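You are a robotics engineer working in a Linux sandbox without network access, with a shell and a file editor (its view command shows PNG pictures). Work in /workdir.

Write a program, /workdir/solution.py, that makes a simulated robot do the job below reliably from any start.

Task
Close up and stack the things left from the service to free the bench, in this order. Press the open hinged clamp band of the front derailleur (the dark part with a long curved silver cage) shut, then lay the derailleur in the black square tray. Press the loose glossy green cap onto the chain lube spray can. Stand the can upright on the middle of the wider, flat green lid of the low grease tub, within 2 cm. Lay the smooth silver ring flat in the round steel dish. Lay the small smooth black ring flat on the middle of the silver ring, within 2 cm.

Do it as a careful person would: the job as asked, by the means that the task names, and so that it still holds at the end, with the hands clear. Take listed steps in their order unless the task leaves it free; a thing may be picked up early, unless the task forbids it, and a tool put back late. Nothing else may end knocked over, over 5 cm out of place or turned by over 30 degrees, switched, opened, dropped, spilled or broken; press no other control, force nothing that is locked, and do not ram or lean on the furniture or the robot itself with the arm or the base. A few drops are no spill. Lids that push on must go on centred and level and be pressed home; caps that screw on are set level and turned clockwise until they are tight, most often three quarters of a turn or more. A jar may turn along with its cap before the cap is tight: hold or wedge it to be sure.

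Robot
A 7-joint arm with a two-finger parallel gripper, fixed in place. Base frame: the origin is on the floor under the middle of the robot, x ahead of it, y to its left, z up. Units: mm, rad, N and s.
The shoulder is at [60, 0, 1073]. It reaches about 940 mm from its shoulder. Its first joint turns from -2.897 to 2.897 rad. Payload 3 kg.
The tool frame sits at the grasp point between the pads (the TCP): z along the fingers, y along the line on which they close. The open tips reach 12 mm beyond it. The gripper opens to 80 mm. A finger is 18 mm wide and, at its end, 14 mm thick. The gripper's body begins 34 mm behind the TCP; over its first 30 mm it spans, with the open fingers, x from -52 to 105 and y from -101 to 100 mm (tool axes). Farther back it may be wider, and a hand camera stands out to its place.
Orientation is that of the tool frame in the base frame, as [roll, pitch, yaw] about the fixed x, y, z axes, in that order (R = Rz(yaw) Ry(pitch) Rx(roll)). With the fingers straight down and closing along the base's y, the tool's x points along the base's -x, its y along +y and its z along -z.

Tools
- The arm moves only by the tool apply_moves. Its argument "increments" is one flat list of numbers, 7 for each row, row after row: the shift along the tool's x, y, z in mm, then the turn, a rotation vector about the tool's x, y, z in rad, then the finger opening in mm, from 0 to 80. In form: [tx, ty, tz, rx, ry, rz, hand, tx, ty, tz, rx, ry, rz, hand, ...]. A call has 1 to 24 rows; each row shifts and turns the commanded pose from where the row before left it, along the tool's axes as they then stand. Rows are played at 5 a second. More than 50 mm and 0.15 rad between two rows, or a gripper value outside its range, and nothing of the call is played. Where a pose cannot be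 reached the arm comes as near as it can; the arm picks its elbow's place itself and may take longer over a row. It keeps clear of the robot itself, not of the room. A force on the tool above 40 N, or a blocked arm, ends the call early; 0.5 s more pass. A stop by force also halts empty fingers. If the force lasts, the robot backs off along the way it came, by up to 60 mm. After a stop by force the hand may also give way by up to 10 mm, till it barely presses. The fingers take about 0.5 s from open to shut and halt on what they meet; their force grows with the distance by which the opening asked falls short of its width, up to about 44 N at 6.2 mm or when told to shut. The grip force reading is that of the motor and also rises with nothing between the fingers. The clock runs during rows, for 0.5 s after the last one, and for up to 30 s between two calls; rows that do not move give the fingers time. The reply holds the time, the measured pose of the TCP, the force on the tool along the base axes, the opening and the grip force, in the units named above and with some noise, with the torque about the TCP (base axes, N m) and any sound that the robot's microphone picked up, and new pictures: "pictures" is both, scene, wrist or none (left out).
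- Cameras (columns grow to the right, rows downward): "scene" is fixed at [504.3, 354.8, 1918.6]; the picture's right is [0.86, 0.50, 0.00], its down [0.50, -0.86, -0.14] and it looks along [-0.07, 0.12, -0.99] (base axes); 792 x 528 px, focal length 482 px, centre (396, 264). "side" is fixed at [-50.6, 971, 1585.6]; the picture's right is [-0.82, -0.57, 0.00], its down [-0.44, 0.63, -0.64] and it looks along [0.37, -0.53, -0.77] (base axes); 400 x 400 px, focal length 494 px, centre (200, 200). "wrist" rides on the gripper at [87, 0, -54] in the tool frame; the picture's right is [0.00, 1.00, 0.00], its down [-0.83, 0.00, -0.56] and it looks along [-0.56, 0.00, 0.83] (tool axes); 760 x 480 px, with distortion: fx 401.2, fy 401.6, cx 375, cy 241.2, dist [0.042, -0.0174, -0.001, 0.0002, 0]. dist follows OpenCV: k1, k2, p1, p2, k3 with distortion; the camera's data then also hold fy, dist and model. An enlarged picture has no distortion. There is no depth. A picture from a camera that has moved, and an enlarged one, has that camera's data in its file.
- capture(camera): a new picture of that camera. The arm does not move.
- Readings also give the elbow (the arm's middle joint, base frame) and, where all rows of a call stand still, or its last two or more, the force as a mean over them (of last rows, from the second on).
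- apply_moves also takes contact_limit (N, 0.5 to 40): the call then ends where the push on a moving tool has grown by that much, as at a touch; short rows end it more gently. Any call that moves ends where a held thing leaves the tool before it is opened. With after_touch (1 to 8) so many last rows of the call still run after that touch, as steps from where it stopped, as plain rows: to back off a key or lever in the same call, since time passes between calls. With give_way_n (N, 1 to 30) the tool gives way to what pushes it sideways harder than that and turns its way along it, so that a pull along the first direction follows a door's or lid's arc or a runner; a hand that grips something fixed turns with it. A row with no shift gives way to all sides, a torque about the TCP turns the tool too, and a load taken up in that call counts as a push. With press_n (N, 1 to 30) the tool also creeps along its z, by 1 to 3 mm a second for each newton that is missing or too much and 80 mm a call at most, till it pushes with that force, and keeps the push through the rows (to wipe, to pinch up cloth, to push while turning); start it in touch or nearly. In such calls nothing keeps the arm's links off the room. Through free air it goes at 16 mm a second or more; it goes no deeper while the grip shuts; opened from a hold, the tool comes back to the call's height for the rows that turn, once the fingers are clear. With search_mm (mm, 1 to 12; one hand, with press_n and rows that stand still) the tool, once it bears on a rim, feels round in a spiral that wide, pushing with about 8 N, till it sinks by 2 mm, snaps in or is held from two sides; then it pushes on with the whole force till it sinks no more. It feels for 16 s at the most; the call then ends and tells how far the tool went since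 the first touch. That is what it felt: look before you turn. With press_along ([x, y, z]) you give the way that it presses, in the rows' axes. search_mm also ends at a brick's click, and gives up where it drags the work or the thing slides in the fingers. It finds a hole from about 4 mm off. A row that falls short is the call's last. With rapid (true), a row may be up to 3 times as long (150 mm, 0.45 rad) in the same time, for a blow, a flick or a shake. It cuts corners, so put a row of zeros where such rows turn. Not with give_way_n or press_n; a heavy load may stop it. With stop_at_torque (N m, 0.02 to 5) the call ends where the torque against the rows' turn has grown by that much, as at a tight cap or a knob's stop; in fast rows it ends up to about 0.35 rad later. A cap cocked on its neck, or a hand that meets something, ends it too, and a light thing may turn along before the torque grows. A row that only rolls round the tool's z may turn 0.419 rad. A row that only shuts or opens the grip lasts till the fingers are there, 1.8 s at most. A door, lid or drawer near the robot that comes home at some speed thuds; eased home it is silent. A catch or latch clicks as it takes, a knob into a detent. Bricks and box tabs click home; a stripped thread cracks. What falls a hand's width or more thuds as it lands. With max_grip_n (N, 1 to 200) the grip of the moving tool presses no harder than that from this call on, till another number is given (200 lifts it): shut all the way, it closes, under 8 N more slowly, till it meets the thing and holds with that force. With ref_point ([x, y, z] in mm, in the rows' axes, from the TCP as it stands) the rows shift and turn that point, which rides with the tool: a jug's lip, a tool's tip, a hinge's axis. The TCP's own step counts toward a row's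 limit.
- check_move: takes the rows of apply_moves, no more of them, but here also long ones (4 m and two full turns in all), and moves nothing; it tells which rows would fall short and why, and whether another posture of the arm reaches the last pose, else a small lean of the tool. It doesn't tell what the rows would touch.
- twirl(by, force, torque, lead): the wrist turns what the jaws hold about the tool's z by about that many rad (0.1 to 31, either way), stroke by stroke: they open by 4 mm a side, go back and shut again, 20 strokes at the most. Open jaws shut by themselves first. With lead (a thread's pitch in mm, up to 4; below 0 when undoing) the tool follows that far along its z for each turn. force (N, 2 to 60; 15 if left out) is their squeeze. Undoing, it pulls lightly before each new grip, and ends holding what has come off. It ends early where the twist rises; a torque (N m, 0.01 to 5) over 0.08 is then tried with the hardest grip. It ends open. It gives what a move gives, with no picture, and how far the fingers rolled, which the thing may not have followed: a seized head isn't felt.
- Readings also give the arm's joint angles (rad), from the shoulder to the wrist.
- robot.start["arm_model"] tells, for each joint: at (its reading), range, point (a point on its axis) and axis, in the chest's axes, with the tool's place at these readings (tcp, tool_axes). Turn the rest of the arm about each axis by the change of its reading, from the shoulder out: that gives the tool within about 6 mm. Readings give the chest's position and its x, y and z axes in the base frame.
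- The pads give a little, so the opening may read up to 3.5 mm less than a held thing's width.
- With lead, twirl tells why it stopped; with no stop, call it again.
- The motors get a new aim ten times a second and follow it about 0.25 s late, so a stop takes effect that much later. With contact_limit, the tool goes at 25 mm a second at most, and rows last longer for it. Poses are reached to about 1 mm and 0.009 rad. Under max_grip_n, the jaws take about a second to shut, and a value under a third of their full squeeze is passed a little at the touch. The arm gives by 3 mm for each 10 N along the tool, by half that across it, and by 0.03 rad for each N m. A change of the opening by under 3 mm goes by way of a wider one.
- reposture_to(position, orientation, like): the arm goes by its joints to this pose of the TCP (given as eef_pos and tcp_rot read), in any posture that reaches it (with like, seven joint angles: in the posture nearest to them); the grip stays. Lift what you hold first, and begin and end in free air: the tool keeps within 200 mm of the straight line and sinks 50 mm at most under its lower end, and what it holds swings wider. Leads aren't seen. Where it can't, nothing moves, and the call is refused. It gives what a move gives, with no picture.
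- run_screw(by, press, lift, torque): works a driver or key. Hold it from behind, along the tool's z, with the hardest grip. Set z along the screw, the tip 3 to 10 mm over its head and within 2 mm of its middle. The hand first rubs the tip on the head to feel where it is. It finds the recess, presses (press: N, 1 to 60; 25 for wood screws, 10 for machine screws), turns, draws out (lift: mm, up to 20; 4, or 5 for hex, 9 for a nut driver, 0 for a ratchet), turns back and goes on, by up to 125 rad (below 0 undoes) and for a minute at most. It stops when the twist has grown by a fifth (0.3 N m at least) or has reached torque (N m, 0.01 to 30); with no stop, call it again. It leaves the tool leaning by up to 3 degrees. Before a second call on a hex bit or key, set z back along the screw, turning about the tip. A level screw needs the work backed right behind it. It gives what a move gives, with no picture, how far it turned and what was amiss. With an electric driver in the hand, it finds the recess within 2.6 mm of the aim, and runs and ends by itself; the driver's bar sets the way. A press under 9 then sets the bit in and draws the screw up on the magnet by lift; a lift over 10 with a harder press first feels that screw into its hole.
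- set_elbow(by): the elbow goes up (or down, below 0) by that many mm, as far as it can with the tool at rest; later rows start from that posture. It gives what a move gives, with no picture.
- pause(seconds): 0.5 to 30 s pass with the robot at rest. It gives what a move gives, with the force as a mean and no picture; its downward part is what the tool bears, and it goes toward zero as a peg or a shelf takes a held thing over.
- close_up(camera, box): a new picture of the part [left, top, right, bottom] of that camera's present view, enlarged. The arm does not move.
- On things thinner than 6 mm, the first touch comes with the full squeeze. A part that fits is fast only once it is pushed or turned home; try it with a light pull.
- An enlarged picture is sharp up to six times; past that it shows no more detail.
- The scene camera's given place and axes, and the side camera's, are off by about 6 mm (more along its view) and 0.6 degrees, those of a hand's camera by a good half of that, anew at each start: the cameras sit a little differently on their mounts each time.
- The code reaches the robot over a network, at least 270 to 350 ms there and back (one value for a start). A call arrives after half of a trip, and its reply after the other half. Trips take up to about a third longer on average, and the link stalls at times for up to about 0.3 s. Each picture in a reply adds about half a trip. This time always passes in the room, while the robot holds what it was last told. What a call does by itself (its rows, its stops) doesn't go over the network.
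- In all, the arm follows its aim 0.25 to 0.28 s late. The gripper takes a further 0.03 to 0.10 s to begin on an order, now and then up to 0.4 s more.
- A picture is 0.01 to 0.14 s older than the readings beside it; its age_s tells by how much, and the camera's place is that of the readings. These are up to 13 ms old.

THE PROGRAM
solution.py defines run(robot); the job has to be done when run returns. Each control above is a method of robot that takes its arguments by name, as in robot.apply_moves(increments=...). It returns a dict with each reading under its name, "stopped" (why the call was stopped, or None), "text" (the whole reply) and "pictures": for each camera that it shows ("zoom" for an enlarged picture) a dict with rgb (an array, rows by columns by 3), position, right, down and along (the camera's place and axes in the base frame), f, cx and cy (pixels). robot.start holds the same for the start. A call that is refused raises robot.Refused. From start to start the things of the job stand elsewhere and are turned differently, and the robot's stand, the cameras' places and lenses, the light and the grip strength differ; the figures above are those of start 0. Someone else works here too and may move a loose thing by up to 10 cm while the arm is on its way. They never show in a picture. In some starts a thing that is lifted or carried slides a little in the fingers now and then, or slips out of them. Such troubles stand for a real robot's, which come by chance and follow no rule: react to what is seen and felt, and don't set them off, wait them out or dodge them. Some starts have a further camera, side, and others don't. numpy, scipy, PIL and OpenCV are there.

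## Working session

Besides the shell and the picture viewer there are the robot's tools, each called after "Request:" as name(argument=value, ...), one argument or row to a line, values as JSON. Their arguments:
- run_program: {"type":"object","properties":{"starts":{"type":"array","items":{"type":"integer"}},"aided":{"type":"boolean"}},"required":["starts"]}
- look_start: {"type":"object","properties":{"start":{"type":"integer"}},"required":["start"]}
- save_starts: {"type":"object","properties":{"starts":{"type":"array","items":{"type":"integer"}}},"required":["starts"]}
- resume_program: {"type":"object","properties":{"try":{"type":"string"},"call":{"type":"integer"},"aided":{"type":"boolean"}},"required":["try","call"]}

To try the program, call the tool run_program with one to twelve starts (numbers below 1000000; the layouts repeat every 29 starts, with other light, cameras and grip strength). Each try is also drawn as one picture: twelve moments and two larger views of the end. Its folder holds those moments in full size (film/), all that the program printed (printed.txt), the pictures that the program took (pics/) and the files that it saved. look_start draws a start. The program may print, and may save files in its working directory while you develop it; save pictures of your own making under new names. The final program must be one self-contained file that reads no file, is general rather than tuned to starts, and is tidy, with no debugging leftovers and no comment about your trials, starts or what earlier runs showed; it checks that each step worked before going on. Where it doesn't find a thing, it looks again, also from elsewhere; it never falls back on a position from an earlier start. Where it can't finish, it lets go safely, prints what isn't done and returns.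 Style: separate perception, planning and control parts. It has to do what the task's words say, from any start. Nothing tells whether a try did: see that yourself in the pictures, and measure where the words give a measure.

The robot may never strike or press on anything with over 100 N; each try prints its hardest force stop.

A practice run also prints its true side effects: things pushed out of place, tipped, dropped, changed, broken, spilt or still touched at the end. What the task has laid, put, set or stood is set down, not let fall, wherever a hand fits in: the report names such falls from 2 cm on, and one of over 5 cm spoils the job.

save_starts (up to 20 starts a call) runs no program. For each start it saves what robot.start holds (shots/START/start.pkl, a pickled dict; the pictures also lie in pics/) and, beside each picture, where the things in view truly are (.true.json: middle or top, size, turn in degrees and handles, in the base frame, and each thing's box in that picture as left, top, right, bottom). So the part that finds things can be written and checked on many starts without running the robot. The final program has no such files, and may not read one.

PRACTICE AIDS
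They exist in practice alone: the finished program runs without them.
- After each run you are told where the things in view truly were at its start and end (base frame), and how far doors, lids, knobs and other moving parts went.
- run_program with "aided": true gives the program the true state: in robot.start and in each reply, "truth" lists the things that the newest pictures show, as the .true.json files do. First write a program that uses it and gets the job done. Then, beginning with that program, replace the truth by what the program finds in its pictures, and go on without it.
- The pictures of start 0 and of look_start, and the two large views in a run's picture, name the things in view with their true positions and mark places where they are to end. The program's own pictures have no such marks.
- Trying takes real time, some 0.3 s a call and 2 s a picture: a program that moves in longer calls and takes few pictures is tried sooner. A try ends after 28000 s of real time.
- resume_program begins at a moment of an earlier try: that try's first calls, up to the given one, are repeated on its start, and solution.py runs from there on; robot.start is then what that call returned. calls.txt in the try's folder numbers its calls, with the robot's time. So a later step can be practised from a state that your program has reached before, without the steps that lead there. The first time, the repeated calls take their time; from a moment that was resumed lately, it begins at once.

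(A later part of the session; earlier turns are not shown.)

```bash
cd /workdir && sed -n 1,420p src/p1_perception.py
```

```text
# ======================================================================================
# Perception: cameras, the shapes of the things, and finding those shapes in pictures
# ======================================================================================


def camera_pose(picture):
    axes = np.column_stack([picture["right"], picture["down"], picture["along"]])
    return Pose(picture["position"], Rotation.from_matrix(axes).as_matrix())


class View:
    """One picture and its camera's pose as given; mount is a measured correction of that pose."""

    def __init__(self, picture, given=None, mount=None):
        self.rgb = picture["rgb"]
        self.height, self.width = self.rgb.shape[:2]
        self.given = given or camera_pose(picture)
        self.pose = self.given @ (mount or Pose())
        self.focal = np.array([picture["f"], picture.get("fy", picture["f"])])
        self.centre = np.array([picture["cx"], picture["cy"]]) - 0.5
        self.distortion = picture.get("dist")
        self.usable = np.zeros((self.height, self.width), np.float32)
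        self.usable[3:-3, 3:-3] = 1
        self.tone = np.log(self.rgb.astype(np.float32) + 15)
        self._slopes = None

    def project(self, points):
        c = self.pose.local(points)
        n = c[..., :2] / np.maximum(c[..., 2:], 1.0)
        if self.distortion is not None:
            k1, k2, p1, p2 = self.distortion[:4]
            x, y = n[..., 0], n[..., 1]
            r = np.minimum(x * x + y * y, 2.0)
            gain = 1 + k1 * r + k2 * r * r
            n = np.stack([x * gain + 2 * p1 * x * y + p2 * (r + 2 * x * x),
                          y * gain + 2 * p2 * x * y + p1 * (r + 2 * y * y)], -1)
        return n * self.focal + self.centre

    def on_plane(self, pixels, z):
        n = (np.asarray(pixels, float).reshape(-1, 2) - self.centre) / self.focal
        if self.distortion is not None:
            n = cv2.undistortPoints(n[:, None], np.eye(3), np.array(self.distortion, float))[:, 0]
        rays = np.column_stack([n, np.ones(len(n))]) @ self.pose.R.T
        return self.pose.p + rays * ((z - self.pose.p[2]) / np.minimum(rays[:, 2:], -1e-3))

    def mm_per_pixel(self, points):
        return np.maximum(self.pose.local(points)[..., 2], 1.0) / self.focal[0]

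    @staticmethod
    def sample(image, pixels):
        grid = np.clip(pixels, -9, 9000).astype(np.float32)
        grid = grid if grid.ndim == 3 else grid[:, None]
        values = cv2.remap(image, grid, None, cv2.INTER_LINEAR)
        return values.reshape(pixels.shape[:-1] + image.shape[2:])

    def sees(self, pixels):
        return self.sample(self.usable, pixels) > 0.99

    def hide(self, points, margin=4):
        """Leave out the part of the picture that the hull of these points covers."""
        points = points[self.pose.local(points)[:, 2] > 8]
        if len(points) > 2:
            hull = cv2.convexHull(np.clip(self.project(points), -4000, 4000).astype(np.int32))
            cv2.fillConvexPoly(self.usable, hull, 0)
            cv2.polylines(self.usable, [hull], True, 0, 2 * margin)

    def without(self, points, margin):
        view = copy.copy(self)
        view.usable = self.usable.copy()
        view.hide(points, margin)
        return view

    def colours(self, points):
        """The colours at those of the points that are in view."""
        pixels = self.project(points)
        return self.sample(self.rgb, pixels)[self.sees(pixels)].astype(float) + 1

    @property
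    def slopes(self):
        if self._slopes is None:
            self._slopes = tone_slopes(self.tone, 0.8)
        return self._slopes

    def from_above(self, corner, cells, step):
        """The picture laid flat on a level plane: its tones, and where they are usable."""
        grid = lattice(np.arange(cells[0]), np.arange(cells[1]), [0]) * step + corner
        pixels = self.project(grid).reshape(cells[0], cells[1], 2)
        shrink = step / float(np.median(self.mm_per_pixel(grid[::97])))
        tone = cv2.GaussianBlur(self.tone, (0, 0), 0.4 * shrink) if shrink > 1.2 else self.tone
        return self.sample(tone, pixels), self.sees(pixels)


def tone_slopes(tone, sigma):
    """Slopes of the three colour tones along the columns and along the rows."""
    smooth = cv2.GaussianBlur(tone, (0, 0), sigma)
    return cv2.Scharr(smooth, -1, 1, 0, scale=1 / 32), cv2.Scharr(smooth, -1, 0, 1, scale=1 / 32)


# ---------------------------------------------------------------------------- shapes


def trace(corners, spacing, closed=True):
    """Points and tangents along a polyline."""
    corners = np.asarray(corners, float)
    if closed:
        corners = np.vstack([corners, corners[:1]])
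    steps = np.diff(corners, axis=0)
    ends = np.cumsum(np.linalg.norm(steps, axis=1))
    along = np.arange(spacing / 2, ends[-1], spacing)
    side = np.searchsorted(ends, along)
    tangents = steps[side] / np.linalg.norm(steps[side], axis=1, keepdims=True)
    return corners[side + 1] - tangents * (ends[side] - along)[:, None], tangents


def level(corners, z):
    return np.column_stack([np.asarray(corners, float), np.full(len(corners), float(z))])


def oval(x, y, short, long, degrees, z):
    return Pose([x, y, z], about_z(math.radians(degrees))).world(circle(0.5, 0, 24) * [short, long, 1])


def rounded_box(half_x, half_y, radius, z):
    arc = circle(radius, 0, 24)
    return np.vstack([arc[np.arange(6 * k, 6 * k + 7) % 24] + [sx * (half_x - radius), sy * (half_y - radius), z]
                      for k, (sx, sy) in enumerate([(1, 1), (-1, 1), (-1, -1), (1, -1)])])


def joined(traces):
    return np.vstack([t[0] for t in traces]), np.vstack([t[1] for t in traces])


class Turned:
    """A round thing: its section as (radius, height) corners, with the origin under its foot.

    rims are the circles that show as edges, walls the stretches whose outline shows, and
    marks the circles that are looked for from above.
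    """

    def __init__(self, name, section, rims, walls, marks, looks_right):
        self.name, self.rims, self.walls, self.looks_right = name, rims, walls, looks_right
        self.radius, self.height = np.max(section, axis=0)
        self.turns, self.step = [0.0], min(1.6, self.radius / 14)
        self.marks = [(z, trace(circle(r, 0, 72), 0.7), 1.0) for r, z in marks]
        self.hull = np.vstack([circle(r, z, 20) for r, z in section if r > 0])
        self.parts = [self.hull]
        outline = np.vstack([section, trace(level(section, 0), 11)[0][:, :2]])
        self.skin = np.vstack([circle(r, z, 1 + int(0.7 * r)) for r, z in outline])
        solid = np.zeros((int(self.height * 4) + 17, int(self.radius * 4) + 17), np.uint8)
        cv2.fillPoly(solid, [np.round(np.array(section) * 4 + 8).astype(np.int32)], 1)
        self._solid = solid > 0

    def blocks(self, points, eye, start=1.5):
        """Which of the points (own frame) the thing's own body hides from the eye."""
        rays = eye - points
        rays /= np.linalg.norm(rays, axis=1, keepdims=True)
        along = np.arange(start, math.hypot(2 * self.radius, self.height), 1.0)
        q = points[:, None] + rays[:, None] * along[None, :, None]
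        row = np.clip(q[..., 2] * 4 + 8.5, 0, self._solid.shape[0] - 1).astype(int)
        column = np.clip(np.hypot(q[..., 0], q[..., 1]) * 4 + 8.5, 0, self._solid.shape[1] - 1).astype(int)
        return self._solid[row, column].sum(1) > 1

    def edges(self, eye):
        """Points and tangents (own frame) of the edges that show from the eye."""
        points, tangents = joined([trace(circle(r, z, 72), 1.2 + r / 25) for r, z in self.rims])
        outward = points * [1, 1, 0] / np.hypot(points[:, :1], points[:, 1:2])
        hidden = self.blocks(points + 0.5 * outward, eye) & self.blocks(points - 0.5 * outward, eye)
        traces = [(points[~hidden], tangents[~hidden])]
        away, bearing = math.hypot(eye[0], eye[1]), math.atan2(eye[1], eye[0])
        for r0, z0, r1, z1 in self.walls:
            cosine = (r0 + (r1 - r0) * (eye[2] - z0) / (z1 - z0)) / max(away, 1e-6)
            for side in (-1, 1) if abs(cosine) < 0.95 else ():
                out = heading(bearing + side * math.acos(cosine))
                line, along = trace([out * r0 + UP * z0, out * r1 + UP * z1], 2.0, closed=False)
                hidden = self.blocks(line + out, eye)
                traces.append((line[~hidden], along[~hidden]))
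        return joined(traces)


class Rounded(Turned):
    """A convex, glossy round thing: its highlights wander, so only its outline and rims count."""

    def __init__(self, name, section, rims, marks, looks_right):
        super().__init__(name, section, rims, [], marks, looks_right)
        self._surface = np.vstack([circle(r, z, 90) for r, z in section if r > 0])

    def edges(self, eye):
        middle = UP * self.height / 2
        rays = (self._surface - eye) @ rot(swing(UP, unit(middle - eye)))
        flat = rays[:, :2] / np.maximum(rays[:, 2:], 30) * max(np.linalg.norm(middle - eye), 30)
        order = cv2.convexHull(flat.astype(np.float32), returnPoints=False)[:, 0]
        order = np.append(order, order[0])
        ends = np.append(0, np.cumsum(np.linalg.norm(np.diff(flat[order], axis=0), axis=1)))
        along = np.arange(0.5, ends[-1] - 0.5, 1.5)
        before, after = (np.column_stack([np.interp(along + k, ends, c) for c in self._surface[order].T])
                         for k in (-0.5, 0.5))
        outline = (before + after) / 2, (after - before) / np.linalg.norm(after - before, axis=1, keepdims=True)
        return joined([outline, super().edges(eye)]) if self.rims else outline


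class Outlined:
    """A thing known by lines on it; marks are the level ones that are looked for from above."""

    def __init__(self, name, lines, marks, parts, turns, step, looks_right):
        self.name, self.marks, self.turns, self.step, self.looks_right = name, marks, turns, step, looks_right
        self.parts = parts
        self.hull = self.skin = np.vstack(parts)
        self._edges = joined(lines)
        self.radius = np.hypot(self.hull[:, 0], self.hull[:, 1]).max()
        self.height = self.hull[:, 2].max()

    def edges(self, eye):
        return self._edges


def brightness(view, pose, points):
    colours = view.colours(pose.world(points))
    return colours.mean(1) if len(colours) > 3 else np.full(1, np.nan)


def is_green(colours):
    return (colours[..., 1] > 1.16 * colours[..., 0] + 3) & (colours[..., 1] > 1.06 * colours[..., 2] + 2)


def green_share(view, pose, points):
    colours = view.colours(pose.world(points))
    return is_green(colours).mean() if len(colours) > 3 else np.nan


def disc(radius, z):
    return np.vstack([circle(radius * k / 4, z, 10 * k) for k in range(1, 5)])


def looks_black_ring(view, pose):
    """Its glossy top may shine, so it is told by being thin: the ground shows in and around it."""
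    close, apart = (np.median(brightness(view, pose, circle(r, 10, 40))) for r in (21, 28))
    hole = np.percentile(brightness(view, pose, disc(10, 10)), 80)
    return 0.68 < close / apart < 1.05 and 0.78 < close / hole < 1.45


def looks_silver_ring(view, pose):
    band = brightness(view, pose, circle(18.5, 12, 40))
    around = np.median(brightness(view, pose, circle(31, 6, 40)))
    return np.percentile(band, 20) > 0.5 * around and not green_share(view, pose, circle(18.5, 12, 40)) > 0.3


def looks_dish(view, pose):
    return np.median(brightness(view, pose, disc(50, 13))) > 0.8 * np.median(brightness(view, pose, circle(88, 20, 60)))


def looks_cap(view, pose):
    return green_share(view, pose, disc(24, 30)) > 0.55


def looks_tub(view, pose):
    return green_share(view, pose, circle(38, 49, 60)) > 0.8


def looks_can(view, pose):
    nozzle = np.median(brightness(view, pose, disc(6, 161)))
    return nozzle > 70 and not green_share(view, pose, disc(24, 142)) > 0.4


def looks_capped_can(view, pose):
    return green_share(view, pose, disc(24, 160)) > 0.55


def looks_tray(view, pose):
    inside = np.median(brightness(view, pose, lattice(np.arange(-70, 71, 14), np.arange(-84, 85, 14), [25])))
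    return inside < 0.75 * np.median(brightness(view, pose, trace(rounded_box(108, 124, 20, 25), 8)[0]))


def looks_derailleur(view, pose):
    return np.median(brightness(view, pose, lattice([-6, 0, 6, 12], np.arange(-42, 25, 5), [12]))) < 170


RING_BORE = 14.5


def ring_shape(name, outer, height, looks_right, inner=RING_BORE):
    section = [(inner, 0), (outer, 0), (outer, height), (inner, height)]
    top = [(inner, height), (outer, height)]
    return Turned(name, section, top + [(inner, 0), (outer, 0)], [(outer, 0, outer, height)], top, looks_right)


BLACK_RING = ring_shape("black ring", 17.35, 9.8, looks_black_ring)
SILVER_RING = ring_shape("silver ring", 22.1, 11.8, looks_silver_ring)
RINGS = (SILVER_RING, BLACK_RING)
DISH_FLOOR = 13.2
DISH = Turned("steel dish", [(0, 0), (64, 0), (74.2, 41.6), (72, 41.6), (63.2, 12.7), (0, 12.7)],
              [(74.2, 41.6), (63.2, 12.7)], [], [(74.2, 41.6), (63.2, 12.7)], looks_dish)
CAP_SECTION = [(32.5, 0), (31.7, 41), (31.3, 42.9), (30.2, 44.5), (28.6, 45.6), (26.7, 46), (0, 46)]
CAP = Rounded("green cap", [(0, 0)] + CAP_SECTION, [], [(31.5, 43)], looks_cap)
TUB = Turned("grease tub", [(0, 0), (39, 0), (39, 35), (43, 35), (43, 47.5), (42, 49), (0, 49)],
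             [(42.5, 48.6), (38.9, 1.5)], [(39, 0, 39, 35)], [(42.5, 48.5)], looks_tub)
CAN = Turned("spray can", [(0, 0), (32.6, 0), (32.6, 125), (24, 141), (16.5, 146), (16.5, 149.5), (8, 149.5),
                           (8, 161.5), (0, 161.5)],
             [(32.7, 0), (32.5, 124), (16.2, 149.4), (13.1, 149.5), (7.8, 160)], [(32.6, 3, 32.6, 123)],
             [(32.6, 2), (32.5, 124), (16.2, 149.5), (13.1, 149.5), (7.8, 160)], looks_can)
CAP_SEAT = 130.3
CAPPED_CAN = Rounded("capped spray can", [(0, 0), (32.6, 0)] + [(r, CAP_SEAT + z) for r, z in CAP_SECTION],
                     [(32.6, CAP_SEAT)], [(31.5, 173), (32.6, 2)], looks_capped_can)

TRAY_FLOOR, TRAY_RIM, TRAY_INSIDE = 3.5, 34.0, (73.0, 88.0)
TRAY = Outlined("black tray",
                [trace(rounded_box(87.5, 102.8, 13, TRAY_RIM), 4), trace(rounded_box(81.7, 97, 13, TRAY_RIM), 8)],
                [(TRAY_RIM, trace(rounded_box(87.5, 102.8, 13, 0), 1.5), 1.0)],
                [np.vstack([trace(rounded_box(73 + k, 88 + k, 13, z), 8)[0] for k, z in [(3, 3), (9, 34), (15, 34)]])],
                np.radians(np.arange(0, 180, 3)), 2.5, looks_tray)

# The derailleur's frame: z up from its foot, x along the clamp's hinge towards the cage.
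HINGE = np.array([-26.2, -22.7, 17.0])
BAND_CENTRE, BAND_RADIUS, BAND_WIDTH = np.array([-26.2, -4.7, 17.3]), 17.2, 16.0
CAGE_TOP = [(-1.4, -85.5), (-4.9, -78.9), (18.6, -65.5), (21.5, -57.5), (34.9, -37.5), (45.2, -13.1), (49.9, 13.2),
            (47.2, 31.4), (37.7, 44.3), (40.4, 52.0), (51.8, 53.2), (65.2, 48.9), (69.1, 42.2), (66.0, 8.0),
            (56.9, -27.5), (40.5, -56.0), (19.8, -74.9)]
CAGE_HOLES = [(51.3, 43.0, 6.1, 21.9, 77), (56.6, 19.4, 8.0, 20.6, 4), (54.1, -6.2, 6.6, 6.6, 0),
              (50.3, -23.9, 6.7, 6.7, 0), (37.9, -45.8, 9.8, 24.8, 144)]
CAGE_LOW = [(-16.2, -92.0), (-20.2, -84.8), (3.8, -70.7), (6.3, -62.4), (19.5, -41.5), (29.5, -15.0), (34.3, 11.0),
            (31.8, 27.0), (22.3, 40.0), (25.0, 48.5)]
FOOT = [(-12.5, -30), (-9, -43), (-3, -50.5), (4, -52.2), (11, -50), (17, -42), (22, -30), (26, -10), (26, 5),
        (22, 18), (16, 29), (8, 34), (0, 34)]
CABLE_ARM = [(34, 52), (31, 62), (29.5, 75), (30.5, 88), (34.5, 102), (38, 114), (38, 126)]


def derailleur_shape():
    cage = [level(CAGE_TOP, 51.7)] + [oval(*hole, 51.7) for hole in CAGE_HOLES]
    screws = [oval(-3.5, y, 7.4, 7.4, 0, 27.5) for y in (12, 27.3)]
    low = trace(level(CAGE_LOW, 34.5), 2.0, closed=False)
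    foot = trace(level(FOOT, 6), 2.0, closed=False)
    lines = [trace(loop, 1.5) for loop in cage + screws + [oval(4.7, -9.6, 15.2, 15.2, 0, 5.5)]] + [low, foot]
    marks = [(51.7, joined([trace(loop, 1.0) for loop in cage]), 3.0), (34.5, low, 1.0)]
    top, under, base, arm = (trace(level(line, z), 8)[0] for line, z in
                             [(CAGE_TOP, 52), (CAGE_LOW, 33), (FOOT, 0), (CABLE_ARM, 36)])
    parts = [np.vstack([top, under, base]), np.vstack([arm - [4, 0, 0], arm + [4, 0, 5]]),
             lattice([-35, -19], [-24, -12, 0, 12, 22], [0, 17, 34])]
    return Outlined("derailleur", lines, marks, parts, np.radians(np.arange(0, 360, 4)), 1.6, looks_derailleur)


DERAILLEUR = derailleur_shape()


def band_edges(angle):
    """The edges of the clamp's hinged half (derailleur's frame) when it is open by the angle."""
    arc = [BAND_CENTRE - HINGE + BAND_RADIUS * np.array([0, math.cos(a), math.sin(a)])
           for a in np.radians(np.arange(170, 14, -5))]
    side, lug = np.array([BAND_WIDTH / 2, 0, 0]), np.array([0, 45.0, 4.5])
    points, tangents = joined([trace(np.vstack([arc, lug]) + k * side, 1.0, closed=False) for k in (-1, 1)]
                              + [trace([lug - side, lug + side], 0.7, closed=False)])
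    hinge = Pose(HINGE, rot([angle, 0, 0]))
    return hinge.world(points), tangents @ hinge.R.T


def finger_hulls(opening):
    """Corners (tool frame) of the tip and of the shank of each finger."""
    half = opening / 2
    tip = lattice([-9.5, 9.5], [half - 1, half + 14], [-8, 11])
    shank = np.vstack([lattice([-10, 10], [half, half + 15], [-6]), lattice([-11, 11], [half + 3, half + 29], [-36])])
    return [hull * [1, side, 1] for side in (-1, 1) for hull in (tip, shank)]


# ---------------------------------------------------------------------------- fitting


def edge_profiles(view, points, tangents, offsets):
    """Edge strength across the projected edges, at offsets in mm, for the points in view."""
    pixels = view.project(points)
    along = view.project(points + 0.3 * tangents) - pixels
    scale = view.mm_per_pixel(points)
    length = np.linalg.norm(along, axis=1)
    keep = view.sees(pixels) & (length * scale > 0.05)
    if not keep.any():
        return keep, None, None, None, None
    pixels, scale, along = pixels[keep], scale[keep], along[keep] / length[keep, None]
    normals = along[:, ::-1] * [1, -1]
    spots = pixels[:, None] + normals[:, None] * (offsets[None, :] / scale[:, None])[..., None]
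    gx, gy = (view.sample(slope, spots) for slope in view.slopes)
    across = np.linalg.norm(gx * normals[:, None, :1] + gy * normals[:, None, 1:], axis=2)
    askew = np.linalg.norm(gx * along[:, None, :1] + gy * along[:, None, 1:], axis=2)
    return keep, pixels, normals, scale, np.maximum(across - 1.5 * askew, 0) * view.sees(spots)


def saturated(strength):
    return strength ** 2 / (strength ** 2 + 0.025 ** 2)


def support(view, points, tangents, slack=0.5):
    """How well the picture bears out these edges (0 to 1), and the share of them in view."""
    slack = max(slack, 0.7 * float(np.median(view.mm_per_pixel(points))))
    keep, _, _, _, strength = edge_profiles(view, points, tangents, np.linspace(-slack, slack, 5))
    return (float(saturated(strength.max(1)).mean()) if keep.any() else 0.0), float(keep.mean())


def shape_support(view, shape, pose, slack=0.5):
    points, tangents = shape.edges(pose.local(view.pose.p))
    return support(view, pose.world(points), tangents @ pose.R.T, slack)


def edge_matches(view, shape, pose, reach):
    """For the shape's edge points, the nearest clear edge of the picture within reach."""
    points, tangents = shape.edges(pose.local(view.pose.p))
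    if len(points) < 8:
        return None
    reach = max(reach, 1.5 * float(view.mm_per_pixel(pose.world(points.mean(0)))))
    offsets = np.linspace(-reach, reach, 31)
    keep, pixels, normals, scale, strength = edge_profiles(view, pose.world(points), tangents @ pose.R.T, offsets)
    if keep.sum() < 8:
        return None
    before, at, after = strength[:, :-2], strength[:, 1:-1], strength[:, 2:]
    merit = ((at > before) & (at >= after)) * np.sqrt(at) * saturated(at) * np.exp(-(offsets[1:-1] / reach) ** 2)
    rows, best = np.arange(len(at)), merit.argmax(1)
    before, at, after = before[rows, best], at[rows, best], after[rows, best]
    fraction = np.clip(0.5 * (after - before) / np.maximum(2 * at - before - after, 1e-9), -0.5, 0.5)
    shift = (offsets[1:-1][best] + fraction * (offsets[1] - offsets[0])) / scale
    weight = np.sqrt(saturated(at)) * (merit[rows, best] > 0) * scale
    return view, points[keep], pixels + normals * shift[:, None], normals * weight[:, None]


FROM_NEAR, FROM_AFAR = (3.0, 1.5, 0.8), (10.0, 10.0, 5.0, 3.0, 1.5, 0.8)
ANY_MOVE = np.eye(6)
```

```bash
cd /workdir && sed -n 420,820p src/p1_perception.py; cat dev/debug.py; cat dev/t57.py
```

```text
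ANY_MOVE = np.eye(6)


def fit_shape(views, shape, pose, moves=None, reaches=FROM_NEAR, reluctance=0.03):
    """Move the shape onto the pictures' edges, on its support unless other moves are given.

    moves has a row (shift, turn) in the base frame for each way in which the shape may move.
    """
    if moves is None:
        moves = ANY_MOVE[[0, 1] if isinstance(shape, Turned) and abs(pose.axis[2]) > 0.9 else [0, 1, 5]]
    for reach in reaches:
        matches = [m for m in (edge_matches(view, shape, pose, reach) for view in views) if m]
        if not matches:
            break
        middle = pose.world([0, 0, shape.height / 2])

        def moved(x):
            change = x @ moves
            return pose.turned(change[3:] / 40, middle).shifted(change[:3])

        def misfit(x):
            trial = moved(x)
            terms = [((view.project(trial.world(points)) - pixels) * normals).sum(1)
                     for view, points, pixels, normals in matches]
            return np.concatenate(terms + [reluctance * x])

        pose = moved(least_squares(misfit, np.zeros(len(moves)), loss="cauchy", f_scale=reach / 4, max_nfev=25).x)
    return pose


class Sighting:
    """Where a shape was seen: its score in the search, its edges' match and the share in view."""

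    def __init__(self, views, shape, pose, score=0.6, slack=0.5):
        self.pose, self.score, self.middle = pose, score, pose.world(UP * shape.height / 2)
        self.match, self.share = np.mean([shape_support(view, shape, pose, slack) for view in views], axis=0)


def refitted(view, shape, sighting):
    """A fit may catch on the wrong one of two close edges; try it from all around as well."""
    for offset in circle(4.5, 0, 8) if sighting.match < 0.88 else ():
        trial = Sighting([view], shape, fit_shape([view], shape, sighting.pose.shifted(offset)))
        if trial.match > sighting.match + 0.03 and trial.share > 0.9 * sighting.share:
            sighting = trial
    return sighting


def direction_field(view, corner, cells, step):
    """Edges of the picture laid flat, as complex numbers at twice their normal's angle."""
    tone, usable = view.from_above(corner, cells, step)
    along_y, along_x = tone_slopes(tone, 0.9)
    doubled = ((along_x + 1j * along_y) ** 2).sum(2)
    usable = cv2.erode(usable.astype(np.uint8), np.ones((5, 5)))
    return (doubled / (np.abs(doubled) + 0.035 ** 2) * usable).astype(np.complex64)


def stencil(points, tangents, cells, step):
    """The conjugate spectrum of level edges, by which a direction field's is multiplied to look for them."""
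    cell, along = np.round(points / step).astype(int), tangents[:, 0] + 1j * tangents[:, 1]
    field = np.zeros(cells, np.complex64)
    np.add.at(field, (cell[:, 0] % cells[0], cell[:, 1] % cells[1]), -np.exp(2j * np.angle(along)) / len(along))
    return np.conj(fft.fft2(field))


def search_upright(view, shape, low, high, base, count=4, any_looks=False):
    """The likeliest upright poses of the shape on a support at height base, within a box."""
    step = max(shape.step, 0.75 * float(view.mm_per_pixel(np.append((low + high) / 2, base))))
    pad = shape.radius + 4 * step
    corner = np.array([low[0] - pad, low[1] - pad, base])
    cells = [fft.next_fast_len(int((high[k] - low[k] + 2 * pad) / step)) for k in (0, 1)]
    fields = {z: fft.fft2(direction_field(view, corner + UP * z, cells, step)) for z in {m[0] for m in shape.marks}}
    total = sum(weight for _, _, weight in shape.marks)
    best, best_turn = np.full(cells, -1.0, np.float32), np.zeros(cells, np.float32)
    for turn in shape.turns:
        R = about_z(turn)
        score = fft.ifft2(sum(weight / total * fields[z] * stencil(points @ R.T, tangents @ R.T, cells, step)
                              for z, (points, tangents), weight in shape.marks)).real
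        best_turn[score > best] = turn
        best = np.maximum(best, score)
    edge = int(pad / step)
    inner = np.zeros(cells, bool)
    inner[edge:-edge, edge:-edge] = True
    peaks = np.argwhere(inner & (best > 0.2) & (best == ndimage.maximum_filter(best, int(14 / step))))
    found = []
    for i, j in sorted(peaks, key=lambda cell: -best[cell[0], cell[1]])[:30]:
        pose = Pose(corner + [i * step, j * step, 0], about_z(best_turn[i, j]))
        sighting = Sighting([view], shape, fit_shape([view], shape, pose), float(best[i, j]))
        if any_looks or shape.looks_right(view, sighting.pose):
            found.append(sighting)
            if len(found) == count:
                break
    return sorted(found, key=lambda s: -s.match - s.score)


def green_patches(view, middle, reach):
    """Points, level with the middle, at which the picture shows green patches as wide as the cap or less."""
    corner, cells = middle - [reach, reach, 0], int(2 * reach / 3)
    tone, usable = view.from_above(corner, (cells, cells), 3.0)
    green = ndimage.binary_fill_holes(is_green(np.exp(tone) - 14) & usable)
    depth = cv2.GaussianBlur(3 * ndimage.distance_transform_edt(green), (0, 0), 1.5)
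    peaks = np.argwhere((depth > 12) & (depth < 40) & (depth == ndimage.maximum_filter(depth, 15)))
    return corner + level(3 * peaks, 0)


def tilted(pose, about, tilts, spacing=0.4):
    """The pose tipped about a point by each of the tilts, towards all sides."""
    return [pose.turned(tilt * heading(bearing), about)
            for tilt in tilts for bearing in BEARINGS[::max(1, round(4 * spacing / max(tilt, 0.01)))]]


def shows_ring(view, shape, pose):
    """Whether a ring's bore would show, without which any bar passes for it, and its shade is right."""
    body = circle((RING_BORE + shape.radius) / 2, shape.height / 2, 30)
    shade = np.median(brightness(view, pose, body)) / np.percentile(brightness(view, Pose(pose.p), disc(90, 0)), 70)
    return abs(unit(pose.local(view.pose.p))[2]) > 0.3 and (shade > 0.45 if shape is SILVER_RING else shade < 0.6)


def search_tilted(view, shape, centre, half):
    """For each tilt of a ring, its score and pose where it best fits the picture, within a level square."""
    step, eye = max(1.4 * shape.step, 0.75 * float(view.mm_per_pixel(centre))), view.pose.p
    edge, inner = int(2 * shape.radius / step), int(half / step) + 1
    cells, found = [fft.next_fast_len(2 * (edge + inner))] * 2, []
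    field = fft.fft2(direction_field(view, centre - (edge + inner) * step * np.array([1, 1, 0]), cells, step))
    for pose in tilted(Pose(centre - UP * shape.height / 2), centre, np.arange(0, 1.6, 0.22), 0.22):
        points, tangents = shape.edges(pose.local(eye))
        rays = pose.world([points, points + 0.3 * tangents]) - eye
        flat, ahead = eye - centre + rays * (centre[2] - eye[2]) / rays[..., 2:]
        score = fft.ifft2(field * stencil(flat, ahead - flat, cells, step)).real[edge:, edge:][:2 * inner, :2 * inner]
        cell = np.array(np.unravel_index(score.argmax(), score.shape))
        found.append((score.max(), pose.shifted(np.append(cell - inner, 0) * step)))
    return [hit for hit in found if shows_ring(view, shape, hit[1])]


def ring_starts(view, shape, low, high, height):
    """Groups of poses from which to fit a tilted ring, one group for each of the likeliest places in a box."""
    counts = np.ceil((high - low) / (0.4 * (view.pose.p[2] - height)))
    tiles = level(low + (lattice(*map(np.arange, counts)) + 0.5) * (high - low) / counts, height)
    found = [hit for centre in tiles for hit in search_tilted(view, shape, centre, np.max((high - low) / counts) / 2)]
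    groups = []
    for _, pose in sorted(found, key=lambda hit: -hit[0]):
        group = next((group for group in groups if flat_distance(group[0].p, pose.p) < shape.radius), None)
        if group is None:
            groups.append([pose])
        else:
            group.append(pose)
    return [group[:8] for group in groups[:6]]


def best_fits(views, shape, starts, moves, count):
    """Sightings fitted from the likeliest starts, the best first; that one is also tried slid along its axis."""
    reaches = [reach for reach in FROM_AFAR if reach < shape.radius / 3]
    starts = sorted(starts, key=lambda start: -Sighting(views, shape, start, slack=reaches[0] / 3).match)
    found = [Sighting(views, shape, fit_shape(views, shape, start, moves, reaches)) for start in starts[:count]]
    best, steps = max(found, key=lambda s: s.match).pose, shape.height // 25
    found += [Sighting(views, shape, fit_shape(views, shape, best @ Pose(UP * 6 * k), moves))
              for k in np.arange(-steps, steps + 1)]
    return sorted(found, key=lambda s: -s.match)


def right_way_round(views, pose, likely_axis):
    """The cap's outline hardly tells its ends apart, but the open one is dark and has a crisp lip."""
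    turned_over = pose @ Pose(UP * CAP.height, rot([0.0, math.pi, 0.0]))
    ways = [fit_shape(views, CAP, way, ANY_MOVE) for way in (pose, turned_over)]
    lip, tangents = trace(circle(31.7, 0, 72), 1.0)
    for view in sorted(views, key=lambda view: abs(abs(unit(pose.local(view.pose.p))[2]) - 0.6)):
        open_near, shut_near = sorted(ways, key=lambda way: way.local(view.pose.p)[2])
        sight = unit(open_near.local(view.pose.p) - UP * CAP.height / 2)
        near = lip[:, :2] @ unit(sight[:2]) > 10
        crispness, share = support(view, open_near.world(lip[near]), tangents[near] @ open_near.R.T, 0.6)
        if share > 0.7 and 0.2 < -sight[2] < 0.93:
            end, wall = (np.median(brightness(view, open_near, p)) for p in (-0.8 * lip[near], lip[near] + UP * 12))
            return open_near if crispness > 0.79 and end < 0.9 * wall else shut_near
    return max(ways, key=lambda way: way.axis @ likely_axis)


def band_opening(view, pose):
    """The angle by which the derailleur's band stands open in the picture."""
    angles = np.radians(np.arange(0, 111, 5))
    edges = [band_edges(angle) for angle in angles]
    return angles[np.argmax([support(view, pose.world(p), t @ pose.R.T)[0] for p, t in edges])]


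def held_pose(view, shape, expected, tool):
    """Where a held thing is: between the pads it can only slide and turn about their line."""
    x, y, z = tool.R.T
    moves = np.array([[*x, 0, 0, 0], [*y, 0, 0, 0], [*z, 0, 0, 0], [0, 0, 0, *y]])
    best = Sighting([view], shape, fit_shape([view], shape, expected, moves[1:2]))
    for count, reaches in (3, FROM_NEAR), (3, FROM_AFAR), (4, FROM_AFAR):
        trial = Sighting([view], shape, fit_shape([view], shape, expected, moves[:count], reaches, 0.3))
        if trial.match > best.match + 0.1 and trial.share > 0.8 * best.share and trial.pose.gap(expected)[0] < 18:
            best = trial
    return best.pose


def clutter(view, centre, half):
    """Points of a level square at which the picture shows the edges of things."""
    corner = centre - [half, half, 0]
    tone, usable = view.from_above(corner, (int(half * 2), int(half * 2)), 1.0)
    strength = np.hypot(*tone_slopes(tone, 1.0)).mean(2) * cv2.erode(usable.astype(np.uint8), np.ones((7, 7)))
    if not strength.any():
        return np.zeros((0, 3))
    busy = strength > 3 * np.percentile(strength[strength > 0], 40) + 0.025
    cells = np.argwhere(cv2.blur(busy.astype(np.float32), (3, 3))[::3, ::3] > 0.3) * 3
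    return level(cells, 0) + corner


# ---------------------------------------------------------------------------- calibration


def peak_offset(scores):
    """The place of the highest score, between cells, and how firm it is in each direction."""
    i, j = np.unravel_index(scores.argmax(), scores.shape)
    if scores[i, j] < 0.7 or min(i, j) == 0 or max(i, j) == len(scores) - 1:
        return None
    q = scores[i - 1:i + 2, j - 1:j + 2]
    cross = (q[2, 2] + q[0, 0] - q[0, 2] - q[2, 0]) / 4
    bend = -np.array([[q[2, 1] + q[0, 1] - 2 * q[1, 1], cross], [cross, q[1, 2] + q[1, 0] - 2 * q[1, 1]]])
    firmness, directions = np.linalg.eigh(bend)
    if firmness[0] < 1e-4:
        return None
    fraction = np.linalg.solve(bend, [q[2, 1] - q[0, 1], q[1, 2] - q[1, 0]]) / 2
    if np.abs(fraction).max() > 1.5:
        return None
    return np.array([i, j]) - len(scores) // 2 + fraction, (directions * np.sqrt(firmness / firmness[1])).T


def grain_ties(views, centre, reach, half=220, patch=16):
    """Pairs of rays from two pictures that meet the same spot of the bench's grain."""
    corner, flats, ties = centre - [half, half, 0], [], []
    for view in views:
        tone, usable = view.from_above(corner, (2 * half, 2 * half), 1.0)
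        grey = tone.mean(2)
        dark = ndimage.maximum_filter(grey < np.percentile(grey, 80) - 0.7, 9)
        grain = cv2.GaussianBlur(grey, (0, 0), 0.8) - cv2.GaussianBlur(grey, (0, 0), 4)
        flats.append((view, grain, ndimage.minimum_filter(usable & ~dark, 2 * patch)))
    spots = lattice(*[np.arange(patch + reach, 2 * half - patch - reach, 20)] * 2).astype(int)
    for k, (first, grain, plain) in enumerate(flats):
        for second, other, also_plain in flats[k + 1:]:
            for i, j in spots[(plain & also_plain)[spots[:, 0], spots[:, 1]]]:
                wide = patch + reach
                peak = peak_offset(cv2.matchTemplate(other[i - wide:i + wide, j - wide:j + wide],
                                                     grain[i - patch:i + patch, j - patch:j + patch],
                                                     cv2.TM_CCOEFF_NORMED))
                if peak:
                    spot = corner + [i, j, 0]
                    rays = first.pose.local(spot), second.pose.local(spot + [*peak[0], 0])
                    ties.append(([first.given.p, second.given.p], [first.given.R, second.given.R], rays, peak[1]))
    return [np.array(column) for column in zip(*ties)]


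def calibrate(views, centre):
    """The hand camera's mount correction and the bench's height, or None if they stay unsure."""
    x = np.append(np.zeros(6), centre[2])
    for reach in (28, 5):
        for view in views:
            view.pose = view.given @ Pose(x[:3], rot(x[3:6] / 300))
        ties = grain_ties(views, np.append(centre[:2], x[6]), reach)
        if not ties or len(ties[0]) < 40:
            return None
        places, axes, rays, firmness = ties

        def misfit(y):
            eyes = places + axes @ y[:3]
            lines = np.einsum("nkij,nkj->nki", axes, rays @ rot(y[3:6] / 300).T)
            spots = (eyes + lines * (y[6] - eyes[..., 2:]) / lines[..., 2:])[..., :2]
            return np.append(np.einsum("nij,nj->ni", firmness, spots[:, 0] - spots[:, 1]), 0.02 * y[:6])

        for scale in (3.0, 1.0, 0.3):
            x = least_squares(misfit, x, loss="cauchy", f_scale=scale).x
    if np.median(np.abs(misfit(x))) > 0.3:
        return None
    return Pose(x[:3], rot(x[3:6] / 300)), x[6]


# ---------------------------------------------------------------------------- the bench

# For each thing that may carry another: the height and the radius of the face on which it does.
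CARRIERS = {TRAY: (TRAY_FLOOR, 85), DISH: (DISH_FLOOR, 60), TUB: (TUB.height, 32),
            SILVER_RING: (SILVER_RING.height, 14)}
MAY_REST_ON = {DERAILLEUR: [TRAY], CAP: [DISH, TUB], CAPPED_CAN: [TUB], SILVER_RING: [DISH],
               BLACK_RING: [DISH, SILVER_RING]}
# The match that tells a thing from what looks like it; a little less confirms it where it was before.
SURE_MATCH = {DERAILLEUR: 0.64, TRAY: 0.64, CAN: 0.64, CAP: 0.7, CAPPED_CAN: 0.68, TUB: 0.75, DISH: 0.75,
              SILVER_RING: 0.72, BLACK_RING: 0.86}
SURE_FROM_TWO_SIDES = {DERAILLEUR: 0.6, CAP: 0.74, CAPPED_CAN: 0.7, SILVER_RING: 0.67, BLACK_RING: 0.82}


class Bench:
    """What is known of the bench: its height, and where each thing was seen first (its home) and last.

    Things that were dropped or have gone from their place are upset: they may lie in any way.
    """

    def __init__(self):
        self.height = 760.0  # A usual workbench, until calibration has measured this one.
        self.poses, self.homes, self.upset = {}, {}, set()

    def set_height(self, height):
        self.poses = {shape: pose.raised(height - self.height) for shape, pose in self.poses.items()}
        self.height = height

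    def supports(self, shape):
        """The top, middle and radius of each known thing on which this shape may rest."""
        return [(self.poses[c].p[2] + CARRIERS[c][0], self.poses[c].p, CARRIERS[c][1])
                for c in MAY_REST_ON.get(shape, []) if c in self.poses]

    def rest_height(self, shape, point):
        return max([self.height] + [top for top, middle, radius in self.supports(shape)
                                    if flat_distance(point, middle) < radius])

    def upright(self, shape, pose):
        """The thing standing on what is under this pose."""
        standing = Pose(pose.p, None if isinstance(shape, Turned) else about_z(pose.yaw))
        return standing.at_height(self.rest_height(shape, pose.p))

    def stands(self, shape):
        pose = self.poses[shape]
        return abs(pose.p[2] - self.rest_height(shape, pose.p)) < 1 and pose.tilt < 0.01

    def heights(self, shape, pose=None):
        """The heights of the thing's lowest and highest points."""
        z = (pose or self.poses[shape]).world(shape.hull)[:, 2]
        return z.min(), z.max()

    def screened(self, view, shape):
        """The picture in which to look for the shape: the black ring may cover the silver one or pass for it."""
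        if shape is SILVER_RING and BLACK_RING in self.poses and BLACK_RING not in self.upset:
            return view.without(self.poses[BLACK_RING].world(BLACK_RING.hull), 1)
        return view

    def standing(self, view, shape, low, high):
        """Sightings of the shape within a box, upright on the bench or on what may carry it."""
        found = search_upright(view, shape, low, high, self.height)
        for top, middle, radius in self.supports(shape):
            if np.all(middle[:2] + radius > low) and np.all(middle[:2] - radius < high):
                found += search_upright(view, shape, middle[:2] - radius, middle[:2] + radius, top, 2)
        return [s for s in found if abs(self.rest_height(shape, s.pose.p) - s.pose.p[2]) < 1]

    def askew(self, view, shape, low, high):
        """Sightings of the shape within a box at any tilt; one picture leaves their height a guess."""
        if shape in (CAP, CAPPED_CAN):
            points = green_patches(view, np.append((low + high) / 2, self.height + 35), np.max(high - low) / 2 + 90)
            if shape is CAP and CAN in self.poses:
                points = np.vstack([points, green_patches(view, self.poses[CAN].p + UP * (CAP_SEAT + 25), 70)])
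            tilts = (0.0, 0.4, 0.8, 1.2, 1.57) if shape is CAP else (1.2, 1.57, 1.9)
            groups = [tilted(Pose(point + UP * (CAP.height / 2 - shape.height)), point, tilts) for point in points]
        elif shape in RINGS:
            groups = ring_starts(view, shape, low, high, self.height + 22)
        else:
            groups = [tilted(s.pose, s.middle, (0.0, 0.25, 0.5, 0.8))
                      for s in search_upright(view, shape, low, high, self.height + 15, any_looks=True)]
        found = [s for starts in groups for s in best_fits([view], shape, starts, ANY_MOVE[[0, 1, 3, 4, 5]], 5)[:2]]
        return [s for s in found if shape not in RINGS or shows_ring(view, shape, s.pose)]

    def leads(self, view, shape, middle, reach):
        """Likely places of the shape in a picture, the likeliest first."""
        corners = view.on_plane(lattice([0, view.width], [0, view.height]), self.height)[:, :2]
        low, high = np.maximum(corners.min(0), middle[:2] - reach), np.minimum(corners.max(0), middle[:2] + reach)
        if np.any(high - low < 50):
            return []
        view = self.screened(view, shape)
        found = self.standing(view, shape, low, high)
        found += self.askew(view, shape, low, high) if shape in self.upset else []
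        return sorted((s for s in found if s.share > 0.5 and s.match + s.score > 1.1), key=lambda s: -s.match - s.score)

    def recognise(self, view, shape, around, reach):
        """Look for the shape near a point of a close picture, upright or as it lay before, and note where it is."""
        view, needed = self.screened(view, shape), SURE_MATCH[shape]
        found = [s for s in self.standing(view, shape, around[:2] - reach, around[:2] + reach) if s.share > 0.5]
        if shape in self.poses:
            again = Sighting([view], shape, fit_shape([view], shape, self.poses[shape]))
            if not self.stands(shape) or again.share > 0.12 and all(again.match > s.match - 0.03 for s in found):
                found, needed = [again], needed - 0.08 * (shape in self.homes)
        best = found and refitted(view, shape, max(found, key=lambda s: s.match))
        return self.note(shape, best.pose) if best and best.match > needed else None

    def locate(self, views, shape, guesses):
        """Note the pose of an upset thing that fits pictures from two sides, given each picture's guesses."""
        views = [self.screened(view, shape) for view in views]
        starts = [s.pose.shifted(unit(view.pose.p - s.middle) * nearer)
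                  for view, sightings in zip(views, guesses) for s in sightings for nearer in range(-24, 61, 4)]
        best = best_fits(views, shape, starts, ANY_MOVE, 8)[0]
        pose, aloft = best.pose, self.heights(shape, best.pose)[0] - self.height
        if best.match < SURE_FROM_TWO_SIDES[shape] or best.share < 0.6 or not -4 < aloft < CAN.height:
            return None
        if shape is CAP:
            pose = right_way_round(views, pose, self.poses.get(CAP, Pose()).axis)
        if isinstance(shape, Turned):
            pose = Pose(pose.p, tipped(pose.bearing, pose.tilt))
        standing = fit_shape(views, shape, self.upright(shape, pose))
        stands = pose.tilt < 0.15 and Sighting(views, shape, standing).match > best.match - 0.04
        return self.note(shape, standing if stands else pose)

    def note(self, shape, pose):
        self.poses[shape] = pose
        self.homes.setdefault(shape, pose)
        self.upset.discard(shape)
        return pose


# ---------------------------------------------------------------- development logging
import time as _t, pickle as _pk
_LOG = open("log.txt", "w")
_T0 = _t.time()
def _log(*a): print("%5.0f" % (_t.time() - _T0), *a, file=_LOG, flush=True)
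_NAMES = {"derailleur": "front derailleur", "black tray": "gear tray", "spray can": "chain lube can", "capped spray can": "chain lube can",
          "grease tub": "grease tub lid", "silver ring": "headset cup", "steel dish": "parts dish", "black ring": "headset spacer", "green cap": "lid"}
_TRUTH = {}; _JOB = []
def _f(v, n=1): return "[" + " ".join(("%." + str(n) + "f") % x for x in v) + "]"
class _Spy:
    def __init__(s, r): s.r = r; s.start = r.start; s.Refused = r.Refused; s.n = 0; s.take(r.start)
    def take(s, rep):
        for t in rep.get("truth") or []:
            if t["name"] == "derailleur clamp band":
                if abs(t["now"] - _TRUTH.get("band", 100)) > 0.9: _log("      band truth", t["now"]); _TRUTH["band"] = t["now"]
            if t["name"] not in _NAMES.values(): continue
            if t["name"] == "gear tray" and "tilt" not in t: continue
            old = _TRUTH.get(t["name"]); _TRUTH[t["name"]] = t
            if "top" in t: t["centre"] = t["top"]
            if old and "centre" in t and "centre" in old and (np.abs(np.array(t["centre"]) - old["centre"]).max() > 3 or abs((t.get("tilt") or 0) - (old.get("tilt") or 0)) > 2):
                far = "eef_pos" in rep and flat_distance(rep["eef_pos"], t["centre"]) > 50
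                if _JOB and _JOB[0].handler.hold and _NAMES[_JOB[0].handler.hold.shape.name] == t["name"]: continue
                _log("      TRUTH-MOVED" if far else "      truth", t["name"], t["centre"], t.get("yaw"), "tilt", t.get("tilt"), "was", old["centre"])
    def held(s, rep):
        h = _JOB and _JOB[0].handler.hold
        if not h or "eef_pos" not in rep: return ""
        t = [t for t in rep.get("truth") or [] if t["name"] == _NAMES[h.shape.name]]
        if not t: return ""
        tool = Pose(rep["eef_pos"], Rotation.from_euler("xyz", rep["tcp_rot"]).as_matrix()); b = tool @ h.pose
        mid = b.world([0, 0, {"derailleur": 18.4, "capped spray can": 81}.get(h.shape.name, h.shape.height / 2)])
        return "| HELD true-tool %s true-belief %s tilt %s/%.0f" % (_f(tool.local(t[0]["centre"]), 0), _f(np.array(t[0]["centre"]) - mid, 0), t[0].get("tilt"), math.degrees(b.tilt))
    def __getattr__(s, name):
        def call(**k):
            rep = getattr(s.r, name)(**k); s.n += 1
            extra = [l for l in rep.get("text", "").splitlines() if l.startswith("heard") or "reach" in l]
            if name == "capture": _log("#%d capture" % s.n, k["camera"], "eef", _f(_JOB[0].arm.pose.p))
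            elif "eef_pos" in rep:
                _log("#%d" % s.n, name[:5], "%2d" % (len(k.get("increments", [])) // 7), k.get("contact_limit", ""), "t%.0f" % rep["time_s"], _f(rep["eef_pos"]), "F", _f(rep["force"]), "op", rep["opening"], "q", _f(rep["joint angles"], 1),
                     ("touch" if "as much as was asked" in (rep["stopped"] or "") else "STOP " + rep["stopped"][:200] if rep["stopped"] else ""), *extra, s.held(rep))
            s.take(rep)
            return rep
        return call
def _wrap(cls, name, show):
    old = getattr(cls, name)
    def new(self, *a, **k):
        out = old(self, *a, **k); show(self, out, *a); return out
    setattr(cls, name, new)
def _seen(bench, out, view, shape, *a):
    if out is None: return _log("   NOT seen", shape.name); 
    t = _TRUTH.get(_NAMES[shape.name]); err = ""
    if t: err = "err " + _f(out.p[:2] - np.array(t.get("centre", t.get("top"))[:2]))
    _log("   seen", shape.name, _f(out.p), "yaw %.0f tilt %.0f" % (math.degrees(out.yaw), math.degrees(out.tilt)), "match %.2f share %.2f" % shape_support(view, shape, out), err)
_wrap(Bench, "recognise", _seen)
def _located(bench, out, views, shape, *a):
    t = _TRUTH.get(_NAMES[shape.name]); true = t and "true %s tilt %s" % (t["centre"], t.get("tilt"))
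    if out is None: return _log("   NOT located", shape.name, true)
    _log("   LOCATED", shape.name, _f(out.world(UP * {"derailleur": 18.4, "capped spray can": 81}.get(shape.name, shape.height / 2))), "tilt %.0f" % math.degrees(out.tilt), "stands" * bool(bench.stands(shape)),
         "match", _f([shape_support(v, shape, out)[0] for v in views], 2), "base %.0f" % np.linalg.norm(views[0].pose.p - views[1].pose.p), true)
_wrap(Bench, "locate", _located)
_wrap(Planner, "grip", lambda p, out, shape, grips, *a: _log("   grip", shape.name, len(grips), out and (_f(out.tcp.p), "rel %.2f" % (math.pi - out.tcp.tilt), "w %.0f" % out.width)))
_wrap(Job, "__init__", lambda j, *a: (_JOB.append(j), _log("   camera", _f(j.handler.camera.p, 2), _f(rotvec(j.handler.camera.R), 5))))
_wrap(Bench, "leads", lambda b, out, view, shape, *a: _log("   leads", shape.name, *[_f(s.pose.p[:2], 0) + "%.2f" % (s.match + s.score) for s in out[:3]]))
_wrap(Handler, "travel", lambda *a: None)
_chosen = Handler.chosen
def _chosen2(plan, what):
    _log("   plan %.2f" % plan[0], what, *([_f(_JOB[0].planner.model.split(plan[1]), 2)] if len(plan) > 1 else [])); return _chosen(plan, what)
Handler.chosen = staticmethod(_chosen2)
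def _wrapf(name, show):
    old = globals()[name]
    def new(*a, **k):
        out = old(*a, **k); show(out, *a); return out
    globals()[name] = new
_wrapf("calibrate", lambda out, *a: _log("   calibrate", out and (_f(out[0].p), _f(rotvec(out[0].R), 4), "%.2f" % out[1])))
_wrapf("band_opening", lambda out, *a: _log("   band %.0f" % math.degrees(out)))
_wrapf("held_pose", lambda out, view, shape, expected, tool: _log("   held", shape.name, "shift", _f((out.p - expected.p) @ tool.R), "turn %.3f" % out.gap(expected)[1], "match %.2f -> %.2f" % (shape_support(view, shape, expected)[0], shape_support(view, shape, out)[0])))
_print = print
def print(*a, **k):
    _print(*a, **k)
    if "file" not in k: _log("PRINT", *a)
_run = run
def run(robot):
    _run(_Spy(robot))
    _log("end")
from lib import *
st=pickle.load(open('/workdir/shots/20/start.pkl','rb')); M=ArmModel(st)
start=Pose([300,400,1025],tool_axes(0))
def inside(P):
    r=np.hypot(P[:,0],P[:,1]); z=P[:,2]; wall=63.2+(z-12.7)/28.9*8.8
    return ((z<41.6)&(r>wall)&(r<wall+3)).any()
def lean(shape,tilt,b,D):
    dense=np.vstack([circle(r,z,120) for r in np.linspace(14.5,shape.radius,4) for z in (0,shape.height)])
    for r in np.arange(20,80,0.25):
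        p=Pose(heading(b)*r,tipped(b+math.pi,tilt)); p=p.raised(13.2-p.world(dense)[:,2].min())
        if inside(p.world(dense)): return p.shifted(D.p)
for shape in RINGS:
  for tilt in (0.001,0.3,0.55,0.8,1.05,1.25):
    out=[]
    for b in (0.5,2.5,4.5):
        B=Bench(); D=Pose([357,599,760]); B.poses={DISH:D}; B.homes[shape]=Pose([480,500,760]); Pl=Planner(M,B)
        if shape is BLACK_RING: B.poses[SILVER_RING]=D.raised(13.2)
        p=B.poses[shape]=lean(shape,tilt,b,D); t=time.time()
        place=(lambda h:Pl.centred(h,SILVER_RING,11.8,start)) if shape is BLACK_RING else (lambda h:Pl.centred(h,DISH,13.2,start))
        g=tilt<0.7 and Pl.grip(shape,GRIPS[shape],place,start); kind='D'
        if not g: g=Pl.grip(shape,eval(sys.argv[1]),lambda h:Pl.righted(h,start),start); kind='F'
        out.append('%s %s w%.0f o%.0f pick %.1f (%.0fs)'%(kind,g.tcp.p.round(),g.width,g.opening,Pl.pick(shape,g,start)[0],time.time()-t) if g else 'none')
    print(shape.name,tilt,' | '.join(out))
```

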